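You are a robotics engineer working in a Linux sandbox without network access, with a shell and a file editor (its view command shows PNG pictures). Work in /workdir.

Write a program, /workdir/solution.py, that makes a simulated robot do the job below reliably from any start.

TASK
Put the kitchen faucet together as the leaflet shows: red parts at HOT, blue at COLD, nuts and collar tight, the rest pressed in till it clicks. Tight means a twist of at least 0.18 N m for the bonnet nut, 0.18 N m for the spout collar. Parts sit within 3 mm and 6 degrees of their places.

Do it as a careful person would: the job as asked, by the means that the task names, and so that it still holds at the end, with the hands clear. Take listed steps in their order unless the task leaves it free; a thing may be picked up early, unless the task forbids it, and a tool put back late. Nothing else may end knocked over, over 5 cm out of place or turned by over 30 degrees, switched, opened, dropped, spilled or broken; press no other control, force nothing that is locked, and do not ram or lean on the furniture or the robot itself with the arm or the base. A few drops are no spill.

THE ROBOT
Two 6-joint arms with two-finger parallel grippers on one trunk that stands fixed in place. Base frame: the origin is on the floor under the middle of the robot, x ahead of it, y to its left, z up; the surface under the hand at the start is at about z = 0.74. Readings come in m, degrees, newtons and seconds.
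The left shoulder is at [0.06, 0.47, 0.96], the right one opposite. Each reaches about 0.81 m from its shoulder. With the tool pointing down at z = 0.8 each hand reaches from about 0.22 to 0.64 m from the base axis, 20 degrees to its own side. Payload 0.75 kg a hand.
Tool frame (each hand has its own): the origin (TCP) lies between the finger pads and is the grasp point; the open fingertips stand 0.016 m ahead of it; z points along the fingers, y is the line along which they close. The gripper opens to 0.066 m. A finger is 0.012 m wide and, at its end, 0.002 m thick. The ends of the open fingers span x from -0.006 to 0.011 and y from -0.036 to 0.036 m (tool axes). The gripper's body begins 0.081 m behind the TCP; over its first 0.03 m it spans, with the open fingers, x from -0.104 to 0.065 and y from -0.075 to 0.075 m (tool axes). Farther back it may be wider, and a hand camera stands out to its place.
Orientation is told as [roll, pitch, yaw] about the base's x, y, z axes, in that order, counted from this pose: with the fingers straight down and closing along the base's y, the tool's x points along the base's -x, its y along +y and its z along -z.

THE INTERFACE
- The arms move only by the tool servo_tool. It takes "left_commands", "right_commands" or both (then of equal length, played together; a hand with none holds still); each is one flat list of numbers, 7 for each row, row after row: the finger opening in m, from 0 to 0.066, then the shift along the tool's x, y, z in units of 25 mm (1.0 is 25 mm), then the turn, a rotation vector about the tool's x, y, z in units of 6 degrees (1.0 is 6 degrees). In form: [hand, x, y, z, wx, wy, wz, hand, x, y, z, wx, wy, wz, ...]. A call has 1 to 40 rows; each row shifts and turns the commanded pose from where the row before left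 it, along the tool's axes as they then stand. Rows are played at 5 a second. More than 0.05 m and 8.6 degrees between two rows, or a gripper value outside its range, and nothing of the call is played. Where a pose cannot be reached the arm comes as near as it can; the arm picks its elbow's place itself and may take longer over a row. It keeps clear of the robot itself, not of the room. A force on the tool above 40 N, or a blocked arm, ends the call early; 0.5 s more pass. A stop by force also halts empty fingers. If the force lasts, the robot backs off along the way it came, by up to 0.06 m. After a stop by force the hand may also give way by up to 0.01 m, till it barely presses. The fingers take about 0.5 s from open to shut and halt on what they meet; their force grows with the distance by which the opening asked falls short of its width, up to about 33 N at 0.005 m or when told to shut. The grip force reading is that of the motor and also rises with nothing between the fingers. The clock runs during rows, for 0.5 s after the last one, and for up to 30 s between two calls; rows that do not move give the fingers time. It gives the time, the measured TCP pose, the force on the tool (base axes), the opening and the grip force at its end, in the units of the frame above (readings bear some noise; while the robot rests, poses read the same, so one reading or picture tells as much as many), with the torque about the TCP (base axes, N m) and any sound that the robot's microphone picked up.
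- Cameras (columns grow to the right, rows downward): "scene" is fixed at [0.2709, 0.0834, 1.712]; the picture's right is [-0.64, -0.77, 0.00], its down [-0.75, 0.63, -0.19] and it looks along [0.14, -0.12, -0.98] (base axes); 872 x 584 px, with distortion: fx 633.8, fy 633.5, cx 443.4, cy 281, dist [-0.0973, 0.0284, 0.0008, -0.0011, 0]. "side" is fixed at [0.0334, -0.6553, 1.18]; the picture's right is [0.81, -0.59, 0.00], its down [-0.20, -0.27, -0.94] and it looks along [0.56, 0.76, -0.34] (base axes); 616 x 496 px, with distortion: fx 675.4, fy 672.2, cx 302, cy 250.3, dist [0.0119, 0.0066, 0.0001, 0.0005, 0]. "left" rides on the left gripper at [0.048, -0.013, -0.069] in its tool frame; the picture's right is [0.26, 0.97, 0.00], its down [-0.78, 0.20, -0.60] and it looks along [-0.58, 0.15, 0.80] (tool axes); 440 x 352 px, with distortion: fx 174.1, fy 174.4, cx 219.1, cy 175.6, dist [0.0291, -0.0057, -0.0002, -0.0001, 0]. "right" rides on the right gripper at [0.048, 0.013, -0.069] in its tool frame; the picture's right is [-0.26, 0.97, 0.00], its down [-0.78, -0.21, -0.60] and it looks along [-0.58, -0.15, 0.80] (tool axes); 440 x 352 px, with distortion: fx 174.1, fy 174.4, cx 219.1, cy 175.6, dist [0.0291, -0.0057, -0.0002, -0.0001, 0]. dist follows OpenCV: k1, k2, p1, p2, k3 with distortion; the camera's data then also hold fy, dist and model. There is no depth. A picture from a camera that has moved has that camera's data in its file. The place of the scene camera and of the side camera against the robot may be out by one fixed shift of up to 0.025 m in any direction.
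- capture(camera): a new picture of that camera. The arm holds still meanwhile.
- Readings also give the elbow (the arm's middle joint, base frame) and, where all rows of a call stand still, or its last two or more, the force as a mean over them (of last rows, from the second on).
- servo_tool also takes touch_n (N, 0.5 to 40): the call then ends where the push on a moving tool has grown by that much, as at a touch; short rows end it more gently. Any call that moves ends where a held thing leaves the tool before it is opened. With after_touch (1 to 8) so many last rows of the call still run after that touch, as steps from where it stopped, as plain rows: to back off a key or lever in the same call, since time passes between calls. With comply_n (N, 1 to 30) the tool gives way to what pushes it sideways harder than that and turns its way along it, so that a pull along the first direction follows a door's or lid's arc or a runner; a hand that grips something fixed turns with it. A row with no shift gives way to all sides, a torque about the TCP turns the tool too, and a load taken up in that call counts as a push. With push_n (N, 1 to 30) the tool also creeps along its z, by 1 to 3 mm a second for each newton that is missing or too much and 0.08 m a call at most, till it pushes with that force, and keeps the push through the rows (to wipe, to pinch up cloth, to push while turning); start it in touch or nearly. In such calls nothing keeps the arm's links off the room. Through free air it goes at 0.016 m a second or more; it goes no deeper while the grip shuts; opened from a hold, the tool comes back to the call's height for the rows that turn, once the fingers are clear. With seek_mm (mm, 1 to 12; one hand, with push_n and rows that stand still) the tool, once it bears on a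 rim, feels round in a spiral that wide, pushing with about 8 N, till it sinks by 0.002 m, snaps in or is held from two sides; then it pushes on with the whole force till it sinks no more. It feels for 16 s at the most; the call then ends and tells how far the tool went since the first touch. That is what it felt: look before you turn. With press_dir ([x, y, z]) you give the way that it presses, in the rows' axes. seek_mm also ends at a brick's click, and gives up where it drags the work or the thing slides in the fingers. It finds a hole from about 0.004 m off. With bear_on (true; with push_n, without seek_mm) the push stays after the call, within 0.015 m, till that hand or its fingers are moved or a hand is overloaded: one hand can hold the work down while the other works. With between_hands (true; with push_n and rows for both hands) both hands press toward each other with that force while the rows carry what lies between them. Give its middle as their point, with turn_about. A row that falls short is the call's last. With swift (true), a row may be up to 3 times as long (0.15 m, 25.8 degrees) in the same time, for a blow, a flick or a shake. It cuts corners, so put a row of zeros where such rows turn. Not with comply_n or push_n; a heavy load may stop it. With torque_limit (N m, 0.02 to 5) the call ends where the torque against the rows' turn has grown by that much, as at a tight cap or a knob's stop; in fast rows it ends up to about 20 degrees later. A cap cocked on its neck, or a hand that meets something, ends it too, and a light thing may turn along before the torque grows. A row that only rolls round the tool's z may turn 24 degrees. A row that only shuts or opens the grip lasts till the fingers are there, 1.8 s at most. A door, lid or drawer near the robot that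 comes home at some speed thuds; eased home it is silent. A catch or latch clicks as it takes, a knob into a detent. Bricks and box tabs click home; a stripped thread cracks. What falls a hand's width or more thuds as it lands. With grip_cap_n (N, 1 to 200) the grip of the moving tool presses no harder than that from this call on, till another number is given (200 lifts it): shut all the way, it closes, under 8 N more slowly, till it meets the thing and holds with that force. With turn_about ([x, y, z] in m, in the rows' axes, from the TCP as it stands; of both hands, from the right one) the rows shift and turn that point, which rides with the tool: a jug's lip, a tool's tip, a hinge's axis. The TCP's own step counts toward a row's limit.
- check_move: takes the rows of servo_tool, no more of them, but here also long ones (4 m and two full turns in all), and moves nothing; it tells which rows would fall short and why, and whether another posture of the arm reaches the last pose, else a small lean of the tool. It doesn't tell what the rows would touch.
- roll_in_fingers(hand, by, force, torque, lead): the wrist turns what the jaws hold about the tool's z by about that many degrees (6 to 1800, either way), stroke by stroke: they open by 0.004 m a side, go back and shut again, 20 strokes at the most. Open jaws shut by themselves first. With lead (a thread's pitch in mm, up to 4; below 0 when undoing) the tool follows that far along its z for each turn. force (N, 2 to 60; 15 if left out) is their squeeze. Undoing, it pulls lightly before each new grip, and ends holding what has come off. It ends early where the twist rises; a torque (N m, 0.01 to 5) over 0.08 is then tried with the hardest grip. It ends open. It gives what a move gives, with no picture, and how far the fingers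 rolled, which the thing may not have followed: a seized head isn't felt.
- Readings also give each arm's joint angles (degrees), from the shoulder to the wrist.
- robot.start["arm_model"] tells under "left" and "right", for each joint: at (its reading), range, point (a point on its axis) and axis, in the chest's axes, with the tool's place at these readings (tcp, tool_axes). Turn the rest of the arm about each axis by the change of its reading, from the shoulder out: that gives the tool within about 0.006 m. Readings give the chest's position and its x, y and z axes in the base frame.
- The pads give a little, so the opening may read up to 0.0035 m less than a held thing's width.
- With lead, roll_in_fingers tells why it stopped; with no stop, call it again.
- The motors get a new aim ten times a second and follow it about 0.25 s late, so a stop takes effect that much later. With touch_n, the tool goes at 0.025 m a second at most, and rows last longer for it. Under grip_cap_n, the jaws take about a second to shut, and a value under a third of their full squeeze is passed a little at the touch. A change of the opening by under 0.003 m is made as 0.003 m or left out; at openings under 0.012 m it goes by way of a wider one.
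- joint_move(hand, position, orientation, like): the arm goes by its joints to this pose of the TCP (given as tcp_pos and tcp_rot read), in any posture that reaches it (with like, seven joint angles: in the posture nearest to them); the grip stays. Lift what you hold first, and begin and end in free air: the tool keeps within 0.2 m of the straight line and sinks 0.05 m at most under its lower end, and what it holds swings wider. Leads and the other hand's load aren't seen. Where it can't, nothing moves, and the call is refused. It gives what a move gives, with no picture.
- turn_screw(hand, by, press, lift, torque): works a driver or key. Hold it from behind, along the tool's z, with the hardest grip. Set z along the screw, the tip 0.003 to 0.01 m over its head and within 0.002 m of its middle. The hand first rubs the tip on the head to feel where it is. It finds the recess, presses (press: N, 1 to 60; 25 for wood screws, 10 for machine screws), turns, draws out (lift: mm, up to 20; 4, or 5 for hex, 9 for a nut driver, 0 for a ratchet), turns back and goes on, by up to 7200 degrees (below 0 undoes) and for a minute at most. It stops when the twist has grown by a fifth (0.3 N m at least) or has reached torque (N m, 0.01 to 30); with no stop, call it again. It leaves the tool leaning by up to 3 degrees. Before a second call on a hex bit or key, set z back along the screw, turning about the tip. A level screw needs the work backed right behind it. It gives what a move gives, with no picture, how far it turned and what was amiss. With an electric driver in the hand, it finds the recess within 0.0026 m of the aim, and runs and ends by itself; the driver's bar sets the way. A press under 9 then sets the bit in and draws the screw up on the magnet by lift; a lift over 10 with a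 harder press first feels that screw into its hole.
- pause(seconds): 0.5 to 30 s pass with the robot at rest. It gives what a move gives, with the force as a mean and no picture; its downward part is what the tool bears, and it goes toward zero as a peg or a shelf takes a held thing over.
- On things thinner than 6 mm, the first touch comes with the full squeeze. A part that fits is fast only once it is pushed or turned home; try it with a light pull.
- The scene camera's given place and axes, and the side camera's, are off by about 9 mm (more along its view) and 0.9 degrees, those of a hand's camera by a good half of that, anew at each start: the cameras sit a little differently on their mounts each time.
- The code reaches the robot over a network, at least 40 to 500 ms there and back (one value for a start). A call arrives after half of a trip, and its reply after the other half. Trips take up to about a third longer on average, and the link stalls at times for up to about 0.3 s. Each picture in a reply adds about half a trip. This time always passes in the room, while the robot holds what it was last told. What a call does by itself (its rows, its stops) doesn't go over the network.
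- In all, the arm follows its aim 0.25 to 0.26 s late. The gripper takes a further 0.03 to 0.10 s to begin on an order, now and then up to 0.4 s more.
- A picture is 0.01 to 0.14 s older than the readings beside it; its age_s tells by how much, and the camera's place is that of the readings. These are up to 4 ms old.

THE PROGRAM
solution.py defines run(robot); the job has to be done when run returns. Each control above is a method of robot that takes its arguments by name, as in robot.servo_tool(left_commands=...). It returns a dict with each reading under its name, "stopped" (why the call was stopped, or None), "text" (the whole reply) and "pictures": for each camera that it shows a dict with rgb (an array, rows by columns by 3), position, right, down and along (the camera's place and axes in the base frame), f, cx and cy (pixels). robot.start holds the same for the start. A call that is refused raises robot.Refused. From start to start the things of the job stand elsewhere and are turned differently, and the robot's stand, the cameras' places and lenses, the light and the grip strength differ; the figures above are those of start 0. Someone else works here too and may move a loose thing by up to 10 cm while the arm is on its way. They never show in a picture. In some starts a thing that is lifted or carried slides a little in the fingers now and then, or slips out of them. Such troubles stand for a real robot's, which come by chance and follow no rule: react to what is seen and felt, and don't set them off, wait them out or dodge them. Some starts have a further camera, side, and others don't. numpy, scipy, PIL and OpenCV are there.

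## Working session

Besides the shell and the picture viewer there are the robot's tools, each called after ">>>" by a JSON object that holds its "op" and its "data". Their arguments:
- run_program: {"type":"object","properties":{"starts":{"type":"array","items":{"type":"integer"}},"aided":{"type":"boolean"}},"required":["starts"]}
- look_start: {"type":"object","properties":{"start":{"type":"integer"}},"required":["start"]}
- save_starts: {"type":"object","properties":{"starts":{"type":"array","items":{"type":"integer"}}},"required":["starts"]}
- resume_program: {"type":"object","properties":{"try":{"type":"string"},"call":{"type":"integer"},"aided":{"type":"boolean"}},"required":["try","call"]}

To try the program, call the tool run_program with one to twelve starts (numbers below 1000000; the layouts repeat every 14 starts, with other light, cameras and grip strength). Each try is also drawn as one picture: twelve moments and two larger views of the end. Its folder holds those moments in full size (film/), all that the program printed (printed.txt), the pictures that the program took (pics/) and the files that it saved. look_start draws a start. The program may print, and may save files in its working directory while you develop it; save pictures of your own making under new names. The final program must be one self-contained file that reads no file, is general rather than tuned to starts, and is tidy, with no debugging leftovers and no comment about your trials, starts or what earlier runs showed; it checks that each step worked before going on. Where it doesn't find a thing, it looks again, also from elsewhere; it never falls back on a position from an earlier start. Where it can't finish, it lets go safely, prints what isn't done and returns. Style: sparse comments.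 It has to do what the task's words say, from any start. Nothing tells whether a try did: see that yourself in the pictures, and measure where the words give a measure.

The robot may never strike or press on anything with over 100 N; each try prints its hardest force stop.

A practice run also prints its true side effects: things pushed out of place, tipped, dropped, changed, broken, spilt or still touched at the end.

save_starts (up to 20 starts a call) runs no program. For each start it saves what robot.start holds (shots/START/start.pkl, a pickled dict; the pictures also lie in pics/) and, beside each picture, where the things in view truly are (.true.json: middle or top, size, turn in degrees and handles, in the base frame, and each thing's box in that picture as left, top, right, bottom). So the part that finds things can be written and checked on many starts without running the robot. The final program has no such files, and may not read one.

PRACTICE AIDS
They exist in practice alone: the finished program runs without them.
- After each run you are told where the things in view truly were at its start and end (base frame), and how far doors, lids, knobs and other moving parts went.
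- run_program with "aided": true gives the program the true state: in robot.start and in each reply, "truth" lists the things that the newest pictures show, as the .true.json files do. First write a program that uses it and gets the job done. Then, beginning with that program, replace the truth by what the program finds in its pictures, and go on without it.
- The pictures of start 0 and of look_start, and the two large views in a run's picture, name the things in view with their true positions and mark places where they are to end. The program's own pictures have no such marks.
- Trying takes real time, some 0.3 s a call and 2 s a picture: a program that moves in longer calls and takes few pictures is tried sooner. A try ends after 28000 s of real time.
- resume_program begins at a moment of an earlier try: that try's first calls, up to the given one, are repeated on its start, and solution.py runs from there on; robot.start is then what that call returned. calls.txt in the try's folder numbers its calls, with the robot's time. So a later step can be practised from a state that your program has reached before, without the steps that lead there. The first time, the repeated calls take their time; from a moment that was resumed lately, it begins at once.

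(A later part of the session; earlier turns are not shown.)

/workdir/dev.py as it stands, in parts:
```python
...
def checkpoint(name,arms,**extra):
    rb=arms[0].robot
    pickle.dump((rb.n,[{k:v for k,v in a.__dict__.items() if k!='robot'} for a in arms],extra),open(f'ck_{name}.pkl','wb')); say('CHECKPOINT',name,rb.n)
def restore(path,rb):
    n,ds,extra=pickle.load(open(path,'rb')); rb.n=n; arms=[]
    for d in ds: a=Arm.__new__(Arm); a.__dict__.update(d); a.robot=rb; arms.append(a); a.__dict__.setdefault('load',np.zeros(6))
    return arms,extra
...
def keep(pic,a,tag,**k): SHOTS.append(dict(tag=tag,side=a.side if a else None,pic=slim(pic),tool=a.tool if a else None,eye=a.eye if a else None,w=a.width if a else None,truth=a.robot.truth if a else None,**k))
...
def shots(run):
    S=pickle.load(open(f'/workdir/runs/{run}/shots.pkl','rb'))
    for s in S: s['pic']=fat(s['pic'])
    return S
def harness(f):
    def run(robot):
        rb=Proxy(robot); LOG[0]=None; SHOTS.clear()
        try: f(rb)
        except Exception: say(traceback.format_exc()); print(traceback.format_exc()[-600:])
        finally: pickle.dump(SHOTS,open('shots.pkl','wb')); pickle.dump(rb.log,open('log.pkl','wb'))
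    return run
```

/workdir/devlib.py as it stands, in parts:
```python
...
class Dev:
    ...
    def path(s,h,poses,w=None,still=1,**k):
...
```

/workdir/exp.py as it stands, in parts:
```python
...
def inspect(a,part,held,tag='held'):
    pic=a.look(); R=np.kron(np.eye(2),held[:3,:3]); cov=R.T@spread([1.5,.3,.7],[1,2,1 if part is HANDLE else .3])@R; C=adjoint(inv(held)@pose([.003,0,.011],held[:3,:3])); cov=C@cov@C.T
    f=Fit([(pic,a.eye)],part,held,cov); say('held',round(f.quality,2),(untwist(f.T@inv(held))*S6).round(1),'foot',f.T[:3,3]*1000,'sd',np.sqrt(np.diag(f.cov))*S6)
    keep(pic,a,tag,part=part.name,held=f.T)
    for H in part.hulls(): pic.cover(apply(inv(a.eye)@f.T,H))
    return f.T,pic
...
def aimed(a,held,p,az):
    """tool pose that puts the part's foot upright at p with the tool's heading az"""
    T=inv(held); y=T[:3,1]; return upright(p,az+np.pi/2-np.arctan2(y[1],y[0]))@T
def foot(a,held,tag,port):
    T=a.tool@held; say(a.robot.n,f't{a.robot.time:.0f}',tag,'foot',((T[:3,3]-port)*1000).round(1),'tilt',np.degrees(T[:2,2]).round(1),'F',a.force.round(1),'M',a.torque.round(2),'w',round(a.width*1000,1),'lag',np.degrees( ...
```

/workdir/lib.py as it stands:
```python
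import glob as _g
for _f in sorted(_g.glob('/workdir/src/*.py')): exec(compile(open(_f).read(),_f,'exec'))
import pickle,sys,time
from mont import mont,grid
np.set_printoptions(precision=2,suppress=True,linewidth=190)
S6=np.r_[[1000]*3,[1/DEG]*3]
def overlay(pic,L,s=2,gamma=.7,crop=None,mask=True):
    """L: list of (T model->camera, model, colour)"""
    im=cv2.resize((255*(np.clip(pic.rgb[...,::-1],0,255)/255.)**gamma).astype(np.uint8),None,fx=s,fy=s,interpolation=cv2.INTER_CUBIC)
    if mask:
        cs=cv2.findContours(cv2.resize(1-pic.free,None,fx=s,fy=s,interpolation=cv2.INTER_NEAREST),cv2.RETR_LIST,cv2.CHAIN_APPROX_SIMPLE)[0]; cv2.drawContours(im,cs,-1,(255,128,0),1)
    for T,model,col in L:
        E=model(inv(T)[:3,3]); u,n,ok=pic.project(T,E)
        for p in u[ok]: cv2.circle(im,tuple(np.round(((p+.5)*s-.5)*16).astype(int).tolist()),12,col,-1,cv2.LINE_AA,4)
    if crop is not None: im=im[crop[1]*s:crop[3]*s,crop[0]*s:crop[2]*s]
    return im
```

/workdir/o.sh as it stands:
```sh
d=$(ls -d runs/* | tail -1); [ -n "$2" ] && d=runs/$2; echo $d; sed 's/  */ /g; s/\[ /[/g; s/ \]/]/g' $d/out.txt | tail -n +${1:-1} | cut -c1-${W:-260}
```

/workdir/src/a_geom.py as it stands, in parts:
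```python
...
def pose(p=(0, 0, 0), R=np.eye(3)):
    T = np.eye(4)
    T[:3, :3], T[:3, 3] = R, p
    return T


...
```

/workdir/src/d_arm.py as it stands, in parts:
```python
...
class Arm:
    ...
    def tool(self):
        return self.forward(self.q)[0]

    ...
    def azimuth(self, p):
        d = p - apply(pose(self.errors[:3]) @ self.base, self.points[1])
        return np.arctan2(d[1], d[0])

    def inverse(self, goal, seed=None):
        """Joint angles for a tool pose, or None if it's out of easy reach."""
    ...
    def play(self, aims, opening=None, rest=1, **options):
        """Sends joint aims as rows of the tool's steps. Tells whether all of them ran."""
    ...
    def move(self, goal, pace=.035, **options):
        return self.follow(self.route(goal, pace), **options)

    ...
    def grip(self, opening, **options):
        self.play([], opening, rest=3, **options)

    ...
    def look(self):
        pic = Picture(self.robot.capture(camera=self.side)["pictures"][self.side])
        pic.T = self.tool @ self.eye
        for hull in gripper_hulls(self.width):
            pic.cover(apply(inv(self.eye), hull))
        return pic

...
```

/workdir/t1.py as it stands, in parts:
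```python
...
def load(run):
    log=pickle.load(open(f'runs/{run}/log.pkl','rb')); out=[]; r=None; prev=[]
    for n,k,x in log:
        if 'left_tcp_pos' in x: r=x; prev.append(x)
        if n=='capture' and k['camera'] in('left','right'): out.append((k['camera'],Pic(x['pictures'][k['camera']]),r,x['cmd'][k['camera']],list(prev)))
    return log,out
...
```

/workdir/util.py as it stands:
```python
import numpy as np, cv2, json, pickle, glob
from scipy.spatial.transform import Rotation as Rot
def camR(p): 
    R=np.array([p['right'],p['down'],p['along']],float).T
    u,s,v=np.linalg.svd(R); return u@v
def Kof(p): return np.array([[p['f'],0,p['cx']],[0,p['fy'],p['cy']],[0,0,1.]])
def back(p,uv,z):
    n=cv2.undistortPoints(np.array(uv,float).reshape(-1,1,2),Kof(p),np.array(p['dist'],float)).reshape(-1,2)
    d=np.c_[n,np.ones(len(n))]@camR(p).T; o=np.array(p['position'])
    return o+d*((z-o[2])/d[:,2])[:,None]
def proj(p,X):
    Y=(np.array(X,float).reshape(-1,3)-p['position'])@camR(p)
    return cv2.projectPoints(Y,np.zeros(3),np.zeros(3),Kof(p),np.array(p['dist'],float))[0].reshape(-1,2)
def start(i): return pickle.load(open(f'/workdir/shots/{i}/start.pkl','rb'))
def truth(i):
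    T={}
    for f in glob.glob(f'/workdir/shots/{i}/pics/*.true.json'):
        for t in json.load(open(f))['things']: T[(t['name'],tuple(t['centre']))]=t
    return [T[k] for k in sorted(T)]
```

View /workdir/start0/pics/000_scene.png

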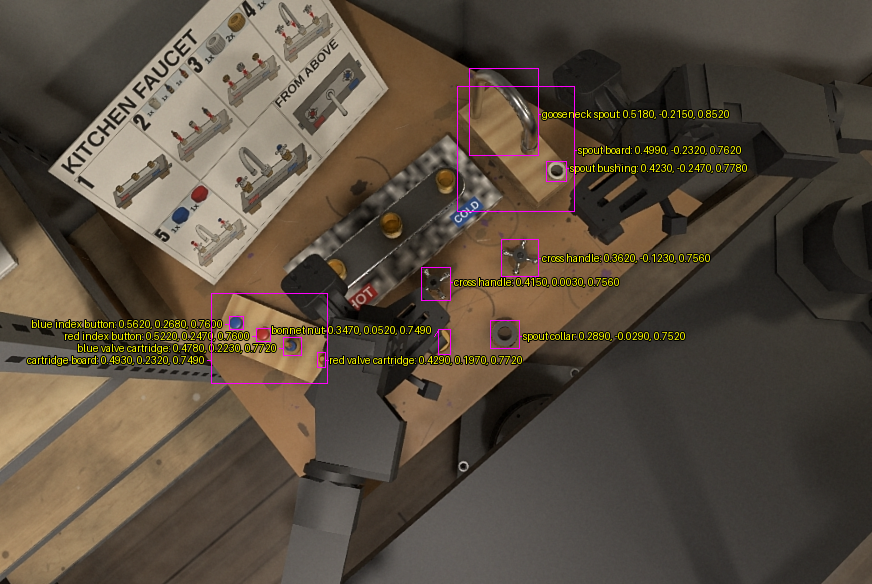

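View /workdir/start0/pics/000_side.png

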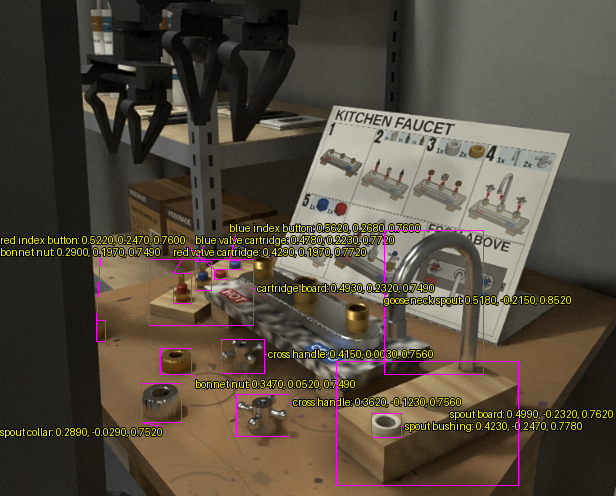

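```bash
cd /workdir && rm -f cal005*.pkl; ls runs runs/008_start0 runs/008_start0/pics | head -80; sh o.sh | cut -c1-200; python3 -c "
import util
for t in util.truth(0): print(t)"
```

```text
runs:
002_start0
003_start0
003_start1
003_start3
004_start0
005_start1
005_start19
005_start23
006_start0
007_start0
008_start0

runs/008_start0:
calls.txt
ck_nut.pkl
ck_nut2.pkl
film
film.png
log.pkl
out.txt
pics
printed.txt
shots.pkl
solution.py

runs/008_start0/pics:
104_left.json
104_left.png
107_left.json
107_left.png
111_left.json
111_left.png
116_left.json
116_left.png
135_left.json
135_left.png
145_left.json
145_left.png
156_left.json
156_left.png
166_left.json
166_left.png
176_left.json
176_left.png
187_left.json
187_left.png
runs/008_start0
66 t102 z0 foot [1.7 0.6 0.6] tilt [-0.2 -0.1] F [2.2 -0.8 2.2] M [0.02 0.17 0.06] w 14.6 lag [-0.2 0.6 0. 0.1 0.2 0.3] 
67 t103 z-4 foot [0.7 -0.1 -2.3] tilt [-0.1 -0.2] F [4.9 -4.9 8.8] M [0.15 0.31 -0.08] w 14.6 lag [-0.1 0.6 -0.1 -0.2 0.5 -0.2] 
68 t105 z-12 foot [0.4 -0. -12.1] tilt [-0.2 -0.1] F [2.5 -1.1 2.9] M [0.06 0.11 -0.01] w 14.6 lag [0.1 0.5 0.4 -0.2 -0. -0.2] 
69 t106 z-25 foot [0.6 -0.3 -23.5] tilt [-0.2 -0.1] F [0.8 -1.8 3.7] M [0.09 0.14 -0.08] w 14.6 lag [0.3 0.5 0.1 -0.2 0.3 -0.1] 
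70 t108 F5 foot [0.7 -0. -24.7] tilt [-0.2 -0.1] F [-0. -1. 8.4] M [-0.07 -0.08 -0.06] w 14.6 lag [0.3 -0.1 -0.1 -0.2 -0.4 -0.1] 
71 t110 F10 foot [0.5 0.1 -24.9] tilt [-0.1 -0.2] F [-3.8 2.7 11.2] M [-0.15 -0.11 -0.09] w 14.6 lag [0.3 -0.7 -0.8 -0.2 -0.3 -0.1] 
72 t112 F20 foot [0.5 -0. -25.1] tilt [-0.2 -0.1] F [7.9 -7.5 21.2] M [0.14 0.23 -0.05] w 14.6 lag [0.3 -2.1 -1.4 -0.1 -1.2 -0.1] 
73 t113 F30 foot [0.4 -0.3 -25.5] tilt [-0.1 -0.] F [8.3 -7.3 30.4] M [-0.13 -0.07 -0.05] w 14.6 lag [0.3 -3.3 -2.3 0. -1.7 -0.1] 
74 t115 F33 foot [0.5 -0.3 -25.6] tilt [-0.1 0.] F [12.8 -11.3 34.] M [0.15 0.36 -0.04] w 14.6 lag [0.3 -3.7 -2.6 -0. -1.9 -0.1] 
75 t118 F0 foot [0.1 0.6 -24.8] tilt [-0.1 -0.2] F [-5.6 4. 2.9] M [-0.08 -0.16 -0.09] w 14.6 lag [0.3 0.4 0.4 -0. -0. -0.1] 
76 t119 F-3 foot [0.6 -0.5 -22.2] tilt [0. 0.2] F [0.9 -1.7 -3.1] M [0.32 0.29 0.08] w 14.6 lag [0.2 2.2 0.9 0.2 0.6 -0.1] 
77 t120 F-6 foot [0.6 -0.4 -21.9] tilt [-0.2 -0.1] F [6. -5.4 -4.4] M [0.19 0.18 0.06] w 14.6 lag [-0. 2.5 1.2 0.1 0.8 -0.1] 
79 t124 back foot [-0.1 0.3 -24.9] tilt [-0.1 -0.1] F [1.1 -1.4 5.] M [0.17 0.19 0.13] w 14.6 lag [0.3 0.4 0.4 -0.1 -0.1 0.1] 
locate bonnet nut 0.57 [-4.36 4.03 -0.06]
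86 t135 at l p [-0.2 0.2 0.3 -0. 0.1 0.5] F [2.1 -1.1 2.3] M [0.09 0.08 -0.03] w 60.5 0.1 lag [-0.4 0.3 0. -0.5 -0.1 0.4] 
locate bonnet nut 0.73 [0.11 0.15 -0.05]
88 t136 grip l p [0.7 0.9 0.4 -0. -0. 0.8] F [0.4 0.4 3.7] M [-0.21 -0.09 0.02] w 36.7 33.0 lag [-0.3 0.3 0. 0.3 -0.1 -0.6] 
held 0.74 [0.1 0.1 0.1 0.2 -0.2 -0.] foot [5.56 0.03 21.63] sd [0.27 0.22 0.32 0.57 0.56 0.32]
held 0.86 [-0.1 -0. 0.3 -0.1 0.2 0.] foot [5.52 0.05 21.9] sd [0.24 0.21 0.29 0.53 0.51 0.32]
True [0.42 0.47 0.07 0.03 -0.03 -0.04]
True
95 t148 hover foot [0.2 0.7 11.5] tilt [-0. 0.2] F [-0.5 -1.5 2.] M [0.05 0.11 0.03] w 36.7 lag [0.2 0.4 0.4 0.4 0.1 -0.3] 
CHECKPOINT nut 95
96 t150 z4 foot [0.2 1.1 2.4] tilt [0.1 0.1] F [2. -1.9 2.1] M [0.11 0.05 0.12] w 36.7 lag [-0.4 0.4 0.6 0.3 -0.1 -0.] 
97 t151 z1 foot [0.6 0.5 -0.1] tilt [-0.1 -0.1] F [-5.6 5.1 1.5] M [-0.01 0.13 0.11] w 36.7 lag [-0.3 0.5 1. 0.1 -0. 0.3] 
98 t152 z-1 foot [-0.3 -0.3 -3.5] tilt [-0.1 0.] F [3.5 -2.1 2.] M [0.02 0.09 0.06] w 36.7 lag [-0.2 0.4 0.7 -0.1 -0.4 0.2] 
99 t153 z-3 foot [0.1 -0.3 -4.8] tilt [0.3 0.2] F [0.5 -0.8 1.4] M [-0.17 0.03 0.02] w 36.7 lag [-0.1 0.6 0.8 0.3 -0.1 -0.2] 
100 t154 z-5 foot [-0.1 -0.2 -4.7] tilt [0.3 0.2] F [2.2 -1.3 -2.8] M [-0.26 -0.23 -0.09] w 36.7 lag [-0.3 1.8 0. 0.6 0.4 -0.7] 
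101 t155 z-8 foot [0.3 -0.4 -5.1] tilt [-0.3 -0.1] F [4.7 -5.3 10.2] M [0.06 0.29 -0.03] w 36.7 lag [-0.1 0.2 0.1 0. 0.4 -0.4] 
102 t156 k0 45 45.0 foot [0.1 -0.4 -5.1] tilt [-0.2 0.1] F [-1.4 1.3 8.5] M [-0. -0.15 -0.08] w 36.7 lag [0.2 -0.2 0.1 -0.7 -0.4 0.1] 
103 t158 k0 15 14.9 foot [0.3 -0.3 -5.4] tilt [-0.1 0.2] F [3.3 -3.7 9.5] M [0.05 -0. 0.13] w 36.7 lag [0.1 -0.2 0.1 -0.2 -0.5 0.1] 
104 t161 k0 -15 -15.0 foot [0.1 -0.3 -5.5] tilt [-0.3 -0.] F [-0.3 -0.5 8.] M [-0.03 0.12 0.11] w 36.7 lag [0.2 -0.2 0.1 0.2 -0.5 0.3] 
105 t163 k0 -45 -45.0 foot [0.2 -0.2 -5.8] tilt [-0.6 -0.2] F [-7. 2.9 4.6] M [-0.25 -0.14 0.12] w 36.7 lag [0.4 -0.4 0.5 0.2 -0.9 0.5] 
held 0.15 [0.2 -0.1 0.2 -0. 0.2 -0.] foot [5.77 -0.06 22.04] sd [0.37 0.36 0.46 1.19 0.94 0.34]
111 t173 k1 45 45.1 foot [-1.2 -0.3 -10.4] tilt [0.1 0.2] F [-6.5 6.7 5.8] M [0.09 -0.24 -0.01] w 36.7 lag [0.2 -0.3 0.5 -0.4 -0.5 -0.3] 
112 t175 k1 15 15.0 foot [-1. 0.2 -10.8] tilt [0.4 0.1] F [1.2 -0.4 9.6] M [0.07 0.04 0.08] w 36.7 lag [0.1 -0.1 0.1 0. -0.1 -0.] 
113 t177 k1 -15 -15.1 foot [-0.3 0.6 -11.] tilt [0. -0.2] F [4. -4. 9.8] M [0.26 0.07 0.1] w 36.4 lag [0.2 -0.2 0.2 0.2 -0.2 0.2] 
114 t180 k1 -45 -45.2 foot [-0.1 0.9 -11.6] tilt [-0.3 -0.4] F [-5.6 3.2 8.5] M [0.09 -0.01 0.09] w 36.4 lag [0.3 -0.2 0.3 0.2 -0.4 0.2] 
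held 0.19 [-0.5 0. -0.2 0. -0.5 -0.] foot [4.87 0.05 21.77] sd [0.42 0.47 0.5 1.11 0.87 0.34]
120 t189 k2 45 45.3 foot [0.6 -0.3 -13.2] tilt [0.1 0.] F [6.6 -4.4 10.8] M [0.11 0.14 0.05] w 36.7 lag [-0.3 0.2 -0.4 -0.5 0.1 0.4] 
121 t192 k2 15 15.0 foot [0.5 -0.6 -13.2] tilt [0.3 -0.] F [6.8 -6.8 10.1] M [0.21 0.18 0.14] w 36.4 lag [0. 0.3 -0.7 -0. 0.4 -0.] 
122 t194 k2 -15 -15.2 foot [0.4 -0.7 -13.5] tilt [-0.2 -0.1] F [-1.7 1.6 6.7] M [-0.09 -0.08 0.1] w 36.4 lag [0.2 0.1 -0.1 0.2 -0.3 0.2] 
123 t196 k2 -45 -45.3 foot [0.2 -0.5 -13.6] tilt [-0.5 -0.2] F [-1.6 0.8 6.2] M [-0.15 0.14 0.12] w 36.4 lag [0.3 -0.2 0.3 0.3 -0.6 0.2] 
held 0.22 [0.1 0. -0.2 -0. -0.1 0.] foot [5.58 0.08 21.75] sd [0.36 0.26 0.42 1.11 1. 0.33]
129 t206 k3 45 45.2 foot [0. -0.4 -14.3] tilt [-0.1 0.3] F [-5. 6.3 3.9] M [-0.03 -0.21 0.05] w 36.4 lag [-0.1 -0.1 0.5 -0.5 -0.7 0.4] 
130 t208 k3 15 15.2 foot [0.1 -0.1 -14.7] tilt [0.5 -0.2] F [6.7 -7. 10.4] M [0.17 0.18 0.13] w 36.4 lag [0. 0.4 -0.7 -0.1 0.5 0.2] 
131 t210 k3 -15 -15.1 foot [0.2 -0.2 -14.7] tilt [0.2 -0.3] F [5.2 -5.2 7.4] M [0.11 0.11 0.15] w 36.4 lag [0.2 0.4 -0.6 0.2 0.4 0.2] 
132 t212 k3 -45 -45.3 foot [0. -0.1 -15.2] tilt [-0.5 -0.3] F [-4.6 1.2 5.4] M [-0.02 -0.04 0.12] w 36.4 lag [0.3 -0.2 0.5 0.2 -0.7 0.2] 
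held 0.17 [0. -0. -0.2 0. -0.4 -0.] foot [5.38 0.03 21.77] sd [0.35 0.29 0.43 0.98 0.95 0.34]
138 t222 k4 45 45.0 foot [0.9 -0.5 -15.6] tilt [-0.1 0.3] F [2.7 -0.3 5.3] M [0.16 0.03 0.14] w 36.7 lag [-0.4 0.1 0.2 -0.5 -0.7 0.2] 
139 t224 k4 15 15.0 foot [1. -0.9 -16.] tilt [0.1 0.2] F [8.2 -8.1 8.5] M [0.18 0.14 0.13] w 36.4 lag [0. 0.3 -0.2 -0.1 -0.4 0.1] 
140 t227 k4 -15 -15.0 foot [0.6 -1. -16.4] tilt [-0.3 -0.2] F [5.6 -5. 6.3] M [-0.09 0.15 0.1] w 36.4 lag [0.3 0.2 -0.1 0. -0.5 0.5] 
141 t229 k4 -45 -45.5 foot [0.4 -0.9 -16.6] tilt [-0.5 -0.2] F [-2.5 0. 4.8] M [0.02 -0.18 0.1] w 36.4 lag [0.3 -0. 0.3 0.3 -0.7 0.1] 
held 0.23 [-0.1 -0. 0.1 0.1 -0.1 -0.] foot [5.41 0.02 21.98] sd [0.41 0.39 0.48 1. 0.91 0.33]
147 t239 k5 45 44.9 foot [-1. -0.4 -16.2] tilt [0.2 0.2] F [-7.3 5.6 4.8] M [0.08 -0.17 0.06] w 36.4 lag [0.1 -0.1 0.5 -0.3 -0.6 0.] 
148 t241 k5 15 15.2 foot [-0.8 0.2 -16.6] tilt [0.6 -0.2] F [8. -6.2 9.5] M [0.33 0.1 0.08] w 36.4 lag [0.1 0.3 -0.4 -0.1 0.4 0.4] 
149 t243 k5 -15 -15.0 foot [-0.2 0.5 -16.9] tilt [0.1 -0.5] F [4.3 -4.6 9.6] M [-0.01 0.23 0.11] w 36.4 lag [0.2 0.3 -0.2 -0. 0.1 0.5] 
150 t246 k5 -45 -45.5 foot [0.2 0.7 -16.9] tilt [-0.4 -0.3] F [2.8 -4.8 8.] M [0.14 0.07 0.09] w 36.4 lag [0.2 -0.2 0.6 0.3 -0.7 -0.1] 
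held 0.24 [-0. -0. 0. 0. -0.2 -0.] foot [5.39 0.01 21.93] sd [0.36 0.32 0.42 1.04 0.84 0.33]
CHECKPOINT nut2 155
{'name': 'blue index button', 'centre': [0.562, 0.268, 0.76], 'size': [0.019, 0.019, 0.015], 'yaw': -62.0, 'tilt': 0, 'foot_top_z': [0.753, 0.768], 'box': [240, 201, 248, 209]}
{'name': 'blue valve cartridge', 'centre': [0.478, 0.223, 0.772], 'size': [0.025, 0.025, 0.056], 'yaw': -62.0, 'tilt': 0, 'foot_top_z': [0.744, 0.8], 'box': [235, 168, 247, 185]}
{'name': 'bonnet nut', 'centre': [0.29, 0.197, 0.749], 'size': [0.038, 0.038, 0.018], 'yaw': -89.0, 'tilt': 0, 'foot_top_z': [0.74, 0.758], 'box': [254, 62, 279, 89]}
{'name': 'bonnet nut', 'centre': [0.347, 0.052, 0.749], 'size': [0.038, 0.038, 0.018], 'yaw': -88.0, 'tilt': 0, 'foot_top_z': [0.74, 0.758], 'box': [162, 69, 186, 96]}
{'name': 'cartridge board', 'centre': [0.493, 0.232, 0.749], 'size': [0.08, 0.205, 0.018], 'yaw': -62.0, 'tilt': 0, 'foot_top_z': [0.74, 0.758], 'box': [215, 130, 260, 213]}
{'name': 'cross handle', 'centre': [0.362, -0.123, 0.756], 'size': [0.058, 0.058, 0.032], 'yaw': -56.0, 'tilt': 0, 'foot_top_z': [0.74, 0.772], 'box': [28, 25, 71, 74]}
{'name': 'cross handle', 'centre': [0.415, 0.003, 0.756], 'size': [0.058, 0.058, 0.032], 'yaw': -98.0, 'tilt': 0, 'foot_top_z': [0.74, 0.772], 'box': [121, 99, 155, 124]}
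{'name': 'gooseneck spout', 'centre': [0.518, -0.215, 0.852], 'size': [0.022, 0.134, 0.217], 'yaw': -91.0, 'tilt': 1, 'foot_top_z': [0.742, 0.961]}
{'name': 'red index button', 'centre': [0.522, 0.247, 0.76], 'size': [0.019, 0.019, 0.015], 'yaw': -62.0, 'tilt': 0, 'foot_top_z': [0.753, 0.768], 'box': [238, 187, 247, 195]}
{'name': 'red valve cartridge', 'centre': [0.429, 0.197, 0.772], 'size': [0.025, 0.025, 0.056], 'yaw': -62.0, 'tilt': 0, 'foot_top_z': [0.744, 0.8], 'box': [232, 145, 244, 162]}
{'name': 'spout board', 'centre': [0.499, -0.232, 0.762], 'size': [0.072, 0.19, 0.044], 'yaw': -91.0, 'tilt': 0, 'foot_top_z': [0.74, 0.784], 'box': [-7, 60, 23, 133]}
{'name': 'spout bushing', 'centre': [0.423, -0.247, 0.778], 'size': [0.027, 0.026, 0.029], 'yaw': -91.0, 'tilt': 0, 'foot_top_z': [0.764, 0.793]}
{'name': 'spout collar', 'centre': [0.289, -0.029, 0.752], 'size': [0.041, 0.041, 0.025], 'yaw': -75.0, 'tilt': 0, 'foot_top_z': [0.74, 0.765], 'box': [102, -4, 141, 37]}
```

```bash
cd /workdir && cat > solution.py <<'EOF'
import sys; sys.path.insert(0,'/workdir')
from exp import *
def main(rb):
    arms,e=restore('/workdir/runs/008_start0/ck_nut2.pkl',rb); L,R=arms; a=L; held=e['held']; tip=held[:3,3]
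    port=HOT+UP*PORT_TOP; az0=a.azimuth(port); z=-8.5*MM
    yaw=lambda:np.degrees(np.arctan2(*a.tool[:2,1]*[-1,1])-az0)
    stop=False
    for k in range(8):
        a.grip(.052); a.move(aimed(a,held,port+UP*z,az0+60*DEG)); a.grip(0); h2,pic=inspect(a,NUT,held); foot(a,h2,'regrip',port)
        for da in(30,0,-30,-60):
            ok=a.move(aimed(a,held,port+UP*z,az0+da*DEG),load=-UP*2,tip=tip,torque_limit=.25); foot(a,held,f'k{k} {da} {yaw():.1f}',port)
            if not ok: stop=True; break
            z-=.2*MM
        if stop: break
    checkpoint('tight',arms,held=held,z=z)
    if yaw()<0: a.grip(.052); a.move(aimed(a,held,port+UP*z,az0+60*DEG)); a.grip(0)
    y0=yaw()
    for da in(0,1,2,3,4,6,8,10,13,16,20,25,30,40,50):
        g=aimed(a,held,port+UP*z,az0+(y0-da)*DEG); q=a.inverse(g); ok=a.play([q-a.sag],rest=3); foot(a,held,f'{da} {y0-yaw():.1f}',port)
    keep(a.look(),a,'end'); a.grip(.052); a.move(pose(UP*.06)@a.tool); keep(a.look(),a,'end')
run=harness(main)
EOF
```

```text
(no output)
```

>>> {"op": "resume_program", "data": {"try": "008_start0", "call": 155, "aided": true}}

```text
start 0: the program ran to its end; ended at 370 s after 61 calls; force stops 0; side effects: none; picture: runs/009_start0/film.png
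truly, at the start (base frame, m): red valve cartridge middle [0.429, 0.197, 0.772], turned -62.0 degrees; blue valve cartridge middle [0.478, 0.223, 0.772], turned -62.0 degrees; spout bushing middle [0.423, -0.247, 0.778], turned -91.0 degrees; bonnet nut middle [0.29, 0.197, 0.749], turned -89.0 degrees; bonnet nut middle [0.347, 0.052, 0.749], turned -88.0 degrees; cross handle middle [0.415, 0.003, 0.756], turned -98.0 degrees; cross handle middle [0.362, -0.123, 0.756], turned -56.0 degrees; red index button middle [0.522, 0.247, 0.76], turned -62.0 degrees; blue index button middle [0.562, 0.268, 0.76], turned -62.0 degrees; spout collar middle [0.289, -0.029, 0.752], turned -75.0 degrees; gooseneck spout middle [0.518, -0.215, 0.852], turned -91.0 degrees; cartridge board middle [0.493, 0.232, 0.749], turned -62.0 degrees; spout board middle [0.499, -0.232, 0.762], turned -91.0 degrees
truly, at the end (base frame, m): red valve cartridge middle [0.51, 0.102, 0.838], turned -63.0 degrees; blue valve cartridge middle [0.477, 0.224, 0.772], turned -62.0 degrees; spout bushing middle [0.423, -0.247, 0.778], turned -91.0 degrees; bonnet nut middle [0.51, 0.102, 0.834], turned -41.0 degrees; bonnet nut middle [0.347, 0.052, 0.749], turned -88.0 degrees; cross handle middle [0.415, 0.003, 0.756], turned -98.0 degrees; cross handle middle [0.362, -0.123, 0.756], turned -56.0 degrees; red index button middle [0.521, 0.247, 0.76], turned -62.0 degrees; blue index button middle [0.561, 0.269, 0.76], turned -62.0 degrees; spout collar middle [0.289, -0.029, 0.752], turned -75.0 degrees; gooseneck spout middle [0.518, -0.215, 0.852], turned -91.0 degrees; cartridge board middle [0.493, 0.232, 0.749], turned -62.0 degrees; faucet leaflet middle [0.769, 0.073, 0.873], turned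 -80.0 degrees; spout board middle [0.499, -0.232, 0.762], turned -91.0 degrees; wall plate middle [0.803, 0.438, 0.951], turned -90.0 degrees; wall plate middle [0.803, 0.438, 0.957], turned -89.0 degrees
```

```bash
cd /workdir && sh o.sh | cut -c1-240; tail -5 runs/008_start0/calls.txt | cut -c1-150
```

```text
runs/009_start0
held 0.69 [-0.9 0. 0.3 -0. 0.2 0.] foot [4.75 0.11 22.21] sd [0.28 0.19 0.28 0.48 0.56 0.32]
159 t258 regrip foot [-0.3 -0.3 -7.1] tilt [0.4 0.1] F [-11.8 12. -0.1] M [-0.35 -0.18 -0.12] w 37.1 lag [-0.2 0.6 1.1 0.3 0.1 -0.1] 
160 t262 k0 30 30.1 foot [-0.8 -0.2 -7.3] tilt [0.5 -0.2] F [4.6 -4.2 11.1] M [0.19 0.22 0.11] w 37.1 lag [0.1 0.4 -0.1 -0.1 0.7 0.2] 
161 t264 k0 0 0.2 foot [-0.6 0.4 -7.4] tilt [0.4 -0.4] F [5.7 -4.9 9.3] M [0.24 0.27 0.12] w 37.1 lag [0.2 0.4 -0.1 -0.2 0.6 0.7] 
162 t266 k0 -30 -29.8 foot [-0.3 0.6 -7.6] tilt [-0.2 0.] F [-1.6 0.8 5.1] M [-0.06 0.4 0.08] w 37.1 lag [0.1 -0.2 1.1 0.2 -0.7 0.5] 
163 t268 k0 -60 -60.1 foot [0.3 0.7 -8.] tilt [-0.2 -0.2] F [-11.5 7.4 3.3] M [0.12 0.17 0.13] w 36.7 lag [0.2 0. 1.4 0.2 -0.4 0.4] 
held 0.25 [-1.1 0. -0.2 0.2 0.5 -0.] foot [4.66 0.03 21.69] sd [0.39 0.27 0.51 0.79 0.9 0.33]
167 t277 regrip foot [0.7 -0.2 -11.2] tilt [0.6 0.5] F [12.8 -11.1 -0.4] M [0.17 0.24 -0.03] w 36.7 lag [-0.3 1.7 1.2 0.4 -0.6 -0.4] 
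168 t280 k1 30 30.1 foot [0. -0.5 -12.] tilt [-0.1 0.2] F [9.5 -10.1 4.5] M [0.33 0.17 0.15] w 36.7 lag [0.1 0.3 1.1 -0.1 -1.1 0.4] 
169 t282 k1 0 0.1 foot [0.3 -0. -12.3] tilt [0.1 -0.2] F [9.7 -8. 5.8] M [0.33 0.05 0.14] w 36.7 lag [0.1 0.6 0.4 -0.2 -0.4 0.4] 
170 t284 k1 -30 -30.1 foot [-0.2 0.1 -12.4] tilt [-0.3 -0.1] F [-0.9 0.1 1.1] M [-0.03 -0.01 0.13] w 36.7 lag [0.2 0.2 1.3 0.2 -1.2 0.3] 
171 t286 k1 -60 -60.3 foot [0. 0.3 -12.4] tilt [-0.3 -0.6] F [-12.1 7.7 -0.3] M [-0.19 -0.46 0.15] w 36.7 lag [0.3 0.5 1.3 -0.1 -0.6 0.3] 
held 0.57 [-0.1 0.2 -1.1 0.2 -0.4 -0.] foot [5.28 0.16 20.88] sd [0.33 0.34 0.38 0.68 0.6 0.32]
175 t295 regrip foot [0.8 -0. -8.9] tilt [-0.7 0.1] F [14.4 -13.1 -0.5] M [0.31 0.36 0.] w 34.3 lag [-0.3 1.7 1.1 0.1 -0.7 -0.3] 
176 t298 k2 30 30.4 foot [0.6 -0.4 -10.3] tilt [0.2 -0.] F [7.5 -7.8 6.3] M [0.15 0.12 0.13] w 34.3 lag [0. 0.6 0. -0.2 0.1 0.6] 
177 t300 k2 0 0.2 foot [0.6 -0.7 -10.6] tilt [-0.1 -0.] F [3.9 -5. 4.9] M [0.02 -0.04 0.1] w 34.3 lag [0.1 0.4 0.3 -0.2 -0.3 0.5] 
178 t302 k2 -30 -29.8 foot [0.1 -0.9 -10.6] tilt [-0.4 0.] F [-5. 3.5 0.6] M [-0.31 0.22 0.07] w 34.3 lag [0.2 0. 1.1 0.1 -1.1 0.6] 
179 t304 k2 -60 -60.5 foot [0.1 -0.9 -10.7] tilt [-0.5 -0.4] F [-9.7 5.5 -0.3] M [-0.17 -0.66 0.06] w 34.3 lag [0.4 0.3 0.6 -0. -0.5 0.1] 
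held 0.28 [-0.8 -0.1 -0.1 0. 0.3 -0.] foot [4.85 -0.01 21.8] sd [0.37 0.24 0.48 0.79 0.82 0.33]
183 t313 regrip foot [-0.4 -0.5 -10.2] tilt [0.3 0.2] F [8.3 -7.2 -0.4] M [-0.04 0.03 -0.07] w 36.7 lag [-0.3 1.6 1.1 0.3 -0.5 -0.3] 
184 t316 k3 30 30.4 foot [-0.8 -0.2 -10.9] tilt [0.3 -0.1] F [6.7 -6.8 7.] M [0.14 0.16 0.14] w 36.7 lag [0.1 0.4 0.3 -0.1 0.2 0.6] 
185 t318 k3 0 0.1 foot [-0.6 0.4 -11.2] tilt [0.2 -0.3] F [6.3 -5.6 7.7] M [0.2 0.18 0.12] w 36.7 lag [0.1 0.3 0.4 -0.2 0.1 0.4] 
186 t321 k3 -30 -30.2 foot [-0.2 0.7 -11.] tilt [-0.3 -0.1] F [-7.2 4.7 1.7] M [-0.07 -0.3 0.08] w 36.7 lag [0.1 -0.1 1.2 0.2 -0.8 0.2] 
187 t323 k3 -60 -60.1 foot [0.1 0.7 -11.3] tilt [-0.4 -0.3] F [-6.4 4.7 1.2] M [0.02 -0.03 0.14] w 36.7 lag [0.2 -0.1 1.3 0.1 -0.9 0.3] 
held 0.6 [-1.3 0.2 -1. 0.2 -0.4 -0.] foot [4.01 0.16 20.94] sd [0.27 0.28 0.39 0.65 0.62 0.32]
191 t331 regrip foot [1. 0.1 -10.3] tilt [-0.4 0.1] F [8.2 -6.6 -0.6] M [-0.11 0.08 -0.07] w 37.1 lag [-0.3 1.5 0.8 0.4 -0.2 -0.4] 
192 t334 k4 30 30.1 foot [-0. -0.2 -12.] tilt [-0. -0.1] F [6.7 -7.1 7.7] M [0.24 0.16 0.15] w 37.1 lag [0.1 0.3 0.6 -0.3 -0.2 0.4] 
193 t337 k4 0 0.4 foot [0.5 -0.6 -12.7] tilt [0.1 -0.2] F [3.2 -3.8 4.3] M [0.06 0.01 0.22] w 36.4 lag [0.1 0.6 -0.1 -0.2 0.1 0.7] 
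194 t339 k4 -30 -19.2 foot [-1.1 2.1 -12.7] tilt [0.4 -0.8] F [-2.9 3.9 0.1] M [-0.17 0.01 -0.74] w 34.7 lag [-0.1 1.1 1.2 0.1 -0.3 -0.1] {'stopped': 'stopped in row 6 (left hand): the torque grew by the amount asked; the commanded pose is 
CHECKPOINT tight 194
198 t347 0 -0.9 foot [0.6 -0. -13.3] tilt [0.3 0.4] F [9.4 -8.7 2.7] M [-0.18 -0.01 -0.14] w 35.7 lag [-0.4 1.5 0.7 0.7 -0.1 0.8] 
199 t349 1 -1.1 foot [0.4 -0. -13.3] tilt [0.3 0.4] F [-5.5 5.5 -3.5] M [-0.05 -0.15 0.19] w 35.7 lag [-0.3 1.6 0.5 0.6 0.2 2.] 
200 t350 2 -0.8 foot [0.6 -0.1 -13.3] tilt [0.3 0.4] F [8. -9.3 0.] M [0.23 0.01 0.64] w 35.7 lag [-0.3 1.8 0.1 0.6 0.5 2.7] 
201 t351 3 0.0 foot [0.7 -0.2 -13.3] tilt [0.3 0.4] F [10.7 -11.1 1.7] M [-0.18 0.1 0.71] w 35.7 lag [-0.3 1.9 0. 0.5 0.6 2.9] 
202 t353 4 1.1 foot [0.8 -0.2 -13.4] tilt [0.4 0.4] F [10.6 -11.6 1.6] M [0.26 0.09 0.74] w 35.7 lag [-0.4 1.9 -0.1 0.6 0.7 2.7] 
203 t354 6 3.2 foot [0.9 -0.1 -13.4] tilt [0.1 0.4] F [5.7 -6.1 -0.8] M [-0.23 -0.09 0.68] w 36.0 lag [-0.3 1.7 0.4 0.4 0.3 2.8] 
204 t356 8 5.0 foot [1.5 -0.1 -13.6] tilt [0.1 0.5] F [10.3 -10.7 2.1] M [-0.16 0.11 0.67] w 36.4 lag [-0.4 1.7 0.3 0.5 0.2 2.9] 
205 t357 10 7.0 foot [1.6 -0. -13.6] tilt [0. 0.4] F [10.8 -10.9 1.8] M [-0.16 0.05 0.58] w 36.4 lag [-0.3 1.8 0.3 0.3 0.2 2.9] 
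206 t358 13 10.1 foot [1.8 -0.1 -13.7] tilt [0.2 0.4] F [10.6 -10.7 1.9] M [-0.14 0.16 0.59] w 36.7 lag [-0.4 1.9 0. 0.5 0.4 2.7] 
207 t360 16 13.5 foot [1.7 -0.2 -13.9] tilt [0.3 0.3] F [10.8 -10.4 1.6] M [0.27 0.03 0.53] w 37.1 lag [-0.4 2. -0.1 0.4 0.5 2.4] 
208 t361 20 17.7 foot [1.6 -0.1 -13.9] tilt [-0. 0.3] F [10.3 -10. 1.1] M [-0.01 -0.15 0.38] w 37.1 lag [-0.3 1.7 0.5 0.2 -0. 2.4] 
209 t363 25 22.7 foot [1.4 -0.3 -14.2] tilt [0.2 0.3] F [10.8 -10.7 1.5] M [0.26 0.11 0.38] w 36.7 lag [-0.3 1.8 0.3 0.4 0.2 2.3] 
210 t364 30 28.0 foot [0.6 -0.3 -14.6] tilt [0.3 -0.1] F [7.9 -7.7 0.2] M [0.13 -0. 0.24] w 36.0 lag [-0.1 1.9 0.1 0.1 0.5 2.2] 
211 t366 40 38.2 foot [0.8 -0.5 -14.9] tilt [0.2 0.1] F [10. -9.6 0.8] M [0.35 0.09 0.37] w 34.3 lag [-0.2 1.8 0.4 0.2 0.1 2.] 
212 t367 50 46.8 foot [2.1 -1.1 -15.1] tilt [0.3 0.6] F [9.4 -9.3 -1.9] M [0.02 0.11 0.75] w 35.4 lag [-0.3 2. 0.2 0.4 -0.1 3.2] 
151 246.7 s servo_tool
152 248.1 s servo_tool
153 252.7 s servo_tool
154 254.1 s servo_tool
155 254.2 s capture
```

```bash
cd /workdir && cat t17.py t18.py && python3 -c "
from dev import *
for r in ('006_start0','007_start0','008_start0','009_start0'):
    L=pickle.load(open(f'runs/{r}/log.pkl','rb'))
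    print(r,[ (n,x['text'][-200:]) for n,_,_,x in L if any(w in x['text'] for w in('click','sound','heard','thud'))][:3])
print([x for n,_,_,x in L if x.get('stopped')][0]['text'][:1500])
for i,s in enumerate(shots('006_start0')): print(i,s['tag'],s['side'],s.get('part'),None if s['tool'] is None else s['tool'][:3,3].round(2))
"
```

```text
from dev import *
from scipy.optimize import minimize
from scipy.ndimage import maximum_filter
def rz(pics,c,rs,zs):
    a=np.arange(48)*2*np.pi/48; o=np.c_[np.cos(a),np.sin(a),0*a]; acc=0; cnt=0
    P=(c[None,None,None]+rs[None,:,None,None]*o[None,None]+zs[:,None,None,None]*UP)
    for pic in pics:
        X=apply(inv(pic.T),P); u=pic.pixels(X); ok=pic.shows(X,u)
        t=np.roll(u,-1,2)-np.roll(u,1,2); n=np.stack([t[...,1],-t[...,0]],-1); n/=norm(n,axis=-1,keepdims=True)+1e-9
        sh=u.shape[:3]; f=lambda v:pic.sample(v.reshape(sh[0],-1,2)).reshape(*sh,3)
        A,B=f(u+.5*n),f(u-.5*n); e=norm(A-B,axis=-1)/((A+B).mean(-1)/2+15)/1.7
        acc=acc+(np.minimum(e,.2)*ok).sum(2); cnt=cnt+ok.sum(2)
    return acc/(cnt+1)
def showrz(m,rs,zs,s=4,title=''):
    im=cv2.applyColorMap(np.uint8(255*(m-m.min())/(m.max()-m.min()))[::-1],cv2.COLORMAP_INFERNO); im=cv2.resize(im,None,fx=s,fy=s,interpolation=cv2.INTER_NEAREST)
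    pk=np.argwhere((m==maximum_filter(m,7))&(m>m.min()+.3*(m.max()-m.min())))
    print(title,[(a,b,c) for a,b,c in sorted([(round(float(m[i,j]),3),round(float(rs[j]*1000),2),round(float(zs[i]*1000),1)) for i,j in pk],reverse=True)[:9]])
    cv2.putText(im,title,(3,14),0,.5,(0,255,0),1); return im
def axis(pics,c,rs,zs):
    c=c*[1,1,0]
    for st in(.0015,.0005,.0002):
        G=[c+[x,y,0] for x in span(3*st,st) for y in span(3*st,st)]; sc=[rz(pics,g,rs,zs).max() for g in G]; c=G[int(np.argmax(sc))]
    return c
if __name__=='__main__':
  S=shots('006_start0'); ims=[]; out={}
  for nm,r,z,z0,z1 in(('red valve cartridge',12.5,771,752,804),('red index button',8.5,767,750,775),('bonnet nut',8.5,758,735,765),('spout collar',10.3,765,735,770),('cross handle',10.5,772,735,777),('spout bushing',13,793,778,798)):
    V=[s for s in S if s['tag'] in(nm,nm+' open')]; c0=V[0]['c']
    if nm=='spout bushing': V=V[-1:]; continue
    pics=[s['pic'] for s in V]
    c=axis(pics,c0,(r+span(1.5,.3))*MM,(z+span(2,.5))*MM); print(nm,(c-c0)[:2]*1000); out[nm]=c
    rs=np.arange(2,23,.25)*MM; zs=np.arange(z0,z1,.3)*MM; ims.append(showrz(rz(pics,c,rs,zs),rs,zs,title=nm))
  mont(ims,cols=5); pickle.dump(out,open('axes006.pkl','wb'))
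from dev import *
def fitshape(make,g,keys,groups,its=(3,3,2,2,1.5,1.5,1.5)):
    """groups: list of dict(views=[(pic,cam)],T,cov)"""
    for G in groups: G['x']=np.zeros(6)
    g0=dict(g)
    for reach in its:
        A=np.eye(len(keys))*1.; B=np.array([g[k]-g0[k] for k in keys])*1.
        for G in groups:
            R=[];JY=[];JG=[];W=[]
            for pic,cam in G['views']:
                Tc=inv(cam)@G['T']; eye=inv(Tc@twist(G['x']))[:3,3]; m=make(g); E=joined(m.pieces(eye)); u,n,ok=pic.project(Tc@twist(G['x']),E); ok&=~m.hides(E[0],eye)
                if ok.sum()<8: continue
                u,n=u[ok],n[ok]; off,wt=pic.probe(u,n,E[3][ok],reach); tg=u+n*off[:,None]
                f=lambda x,P:((pic.pixels(apply(Tc@twist(x),P[ok]))-tg)*n).sum(1)
                r=f(G['x'],E[0])
                try: jg=np.stack([(f(G['x'],joined(make({**g,k:g[k]+1e-5}).pieces(eye))[0])-r)/1e-5 for k in keys],1)
                except IndexError: continue
                R.append(r); W.append(wt/(1+(r/max(.5,reach/3))**2)**2); JG.append(jg); JY.append(np.stack([(f(G['x']+e*1e-6,E[0])-r)/1e-6 for e in np.eye(6)],1))
            r,w,JG,JY=map(np.concatenate,(R,W,JG,JY)); G['q']=(w*(abs(r)<.8)).mean(); P=inv(G['cov'])
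            Hp=inv(JY.T@(JY*w[:,None])+P); Cc=JG.T@(JY*w[:,None]); by=JY.T@(w*r)+P@G['x']; G['tmp']=(Hp,Cc,by)
            A+=JG.T@(JG*w[:,None])-Cc@Hp@Cc.T; B+=JG.T@(w*r)-Cc@Hp@by
        dx=-solve(A,B)
        for k,x in zip(keys,dx): g[k]+=x
        for G in groups: Hp,Cc,by=G['tmp']; G['x']=G['x']-Hp@(by+Cc.T@dx)
    print({k:round(float(g[k]),2) for k in keys},'sd',np.sqrt(np.diag(inv(A))),[round(float(G['q']),2) for G in groups])
    return make(g)
def crop(pic,T,m,half=40,s=4):
    c=pic.pixels(apply(T,UP*m.height*.6)).astype(int); c=np.clip(c,half,[pic.free.shape[1]-half,pic.free.shape[0]-half]); return overlay(pic,[(T,m,(0,255,0))],s,.6,(c[0]-half,c[1]-half,c[0]+half,c[1]+half),mask=False)
if __name__=='__main__':
  S=shots('006_start0'); AX=pickle.load(open('axes006.pkl','rb')); ims=[]
  D={'red valve cartridge':(.7452,lambda g:Turned('',[(g['r0'],14,g['z0'],BRASS),(g['r1'],g['z0'],g['z1'],BRASS),(g['r2'],g['z1'],g['z2'],RED),(g['r3'],g['z2'],g['z3'],BRASS)],[(g['r0'],g['b1'],ANY),(g['r0'],g['b2'],ANY)]),dict(r0=10,z0=24.8,r1=12.5,z1=27.8,r2=8.3,z2=39,r3=3.7,z3=55.7,b1=16,b2=19)),
   'red index button':(.7542,lambda g:Turned('',[(g['r0'],g['z0'],g['z1'],RED)]),dict(r0=9.3,z0=5.5,z1=13.5)),
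   'bonnet nut':(.7412,lambda g:Turned('',[(g['r0'],g['z0'],g['z1'],BRASS)],[(g['r1'],g['z2'],ANY),(g['r2'],g['z3'],ANY)]),dict(r0=19,z0=1,z1=16,r1=17,z2=18.2,r2=8.5,z3=17)),
   'spout collar':(.7412,lambda g:Turned('',[(g['r0'],g['z0'],g['z1'],ANY)],[(g['r1'],g['z2'],ANY),(g['r2'],g['z3'],ANY)]),dict(r0=20.5,z0=1,z1=23,r1=18.5,z2=25,r2=9.75,z3=23.8)),
   'cross handle':(.7412,lambda g:Turned('',[(g['r0'],26,g['z1'],ANY)],[(g['r1'],g['z2'],ANY)]),dict(r0=11,z1=32,r1=4.5,z2=31.3))}
  for nm,(z,make,g) in D.items():
    V=[s for s in S if s['tag'] in(nm,nm+' open')]; G=dict(views=[(s['pic'],s['pic'].T) for s in V],T=pose(AX[nm]+z*UP),cov=spread([1,1,.02],[.02]*3))
    m=fitshape(make,g,list(g),[G]); T=G['T']@twist(G['x'])
    ims+=[crop(V[i]['pic'],inv(V[i]['pic'].T)@T,m) for i in(0,1,2,-3,-1)]
  mont(ims,cols=5)Traceback (most recent call last):
  File "<string>", line 5, in <module>
    print(r,[ (n,x['text'][-200:]) for n,_,_,x in L if any(w in x['text'] for w in('click','sound','heard','thud'))][:3])
                                                       ~~~^^^^^^^^^^^^^^^^^^^^^^^^^^^^^^^^^^^^^^^^^^^^^^^^^^^^^^^^^
  File "<string>", line 5, in <genexpr>
    print(r,[ (n,x['text'][-200:]) for n,_,_,x in L if any(w in x['text'] for w in('click','sound','heard','thud'))][:3])
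                                                                ~^^^^^^^^
KeyError: 'text'
```

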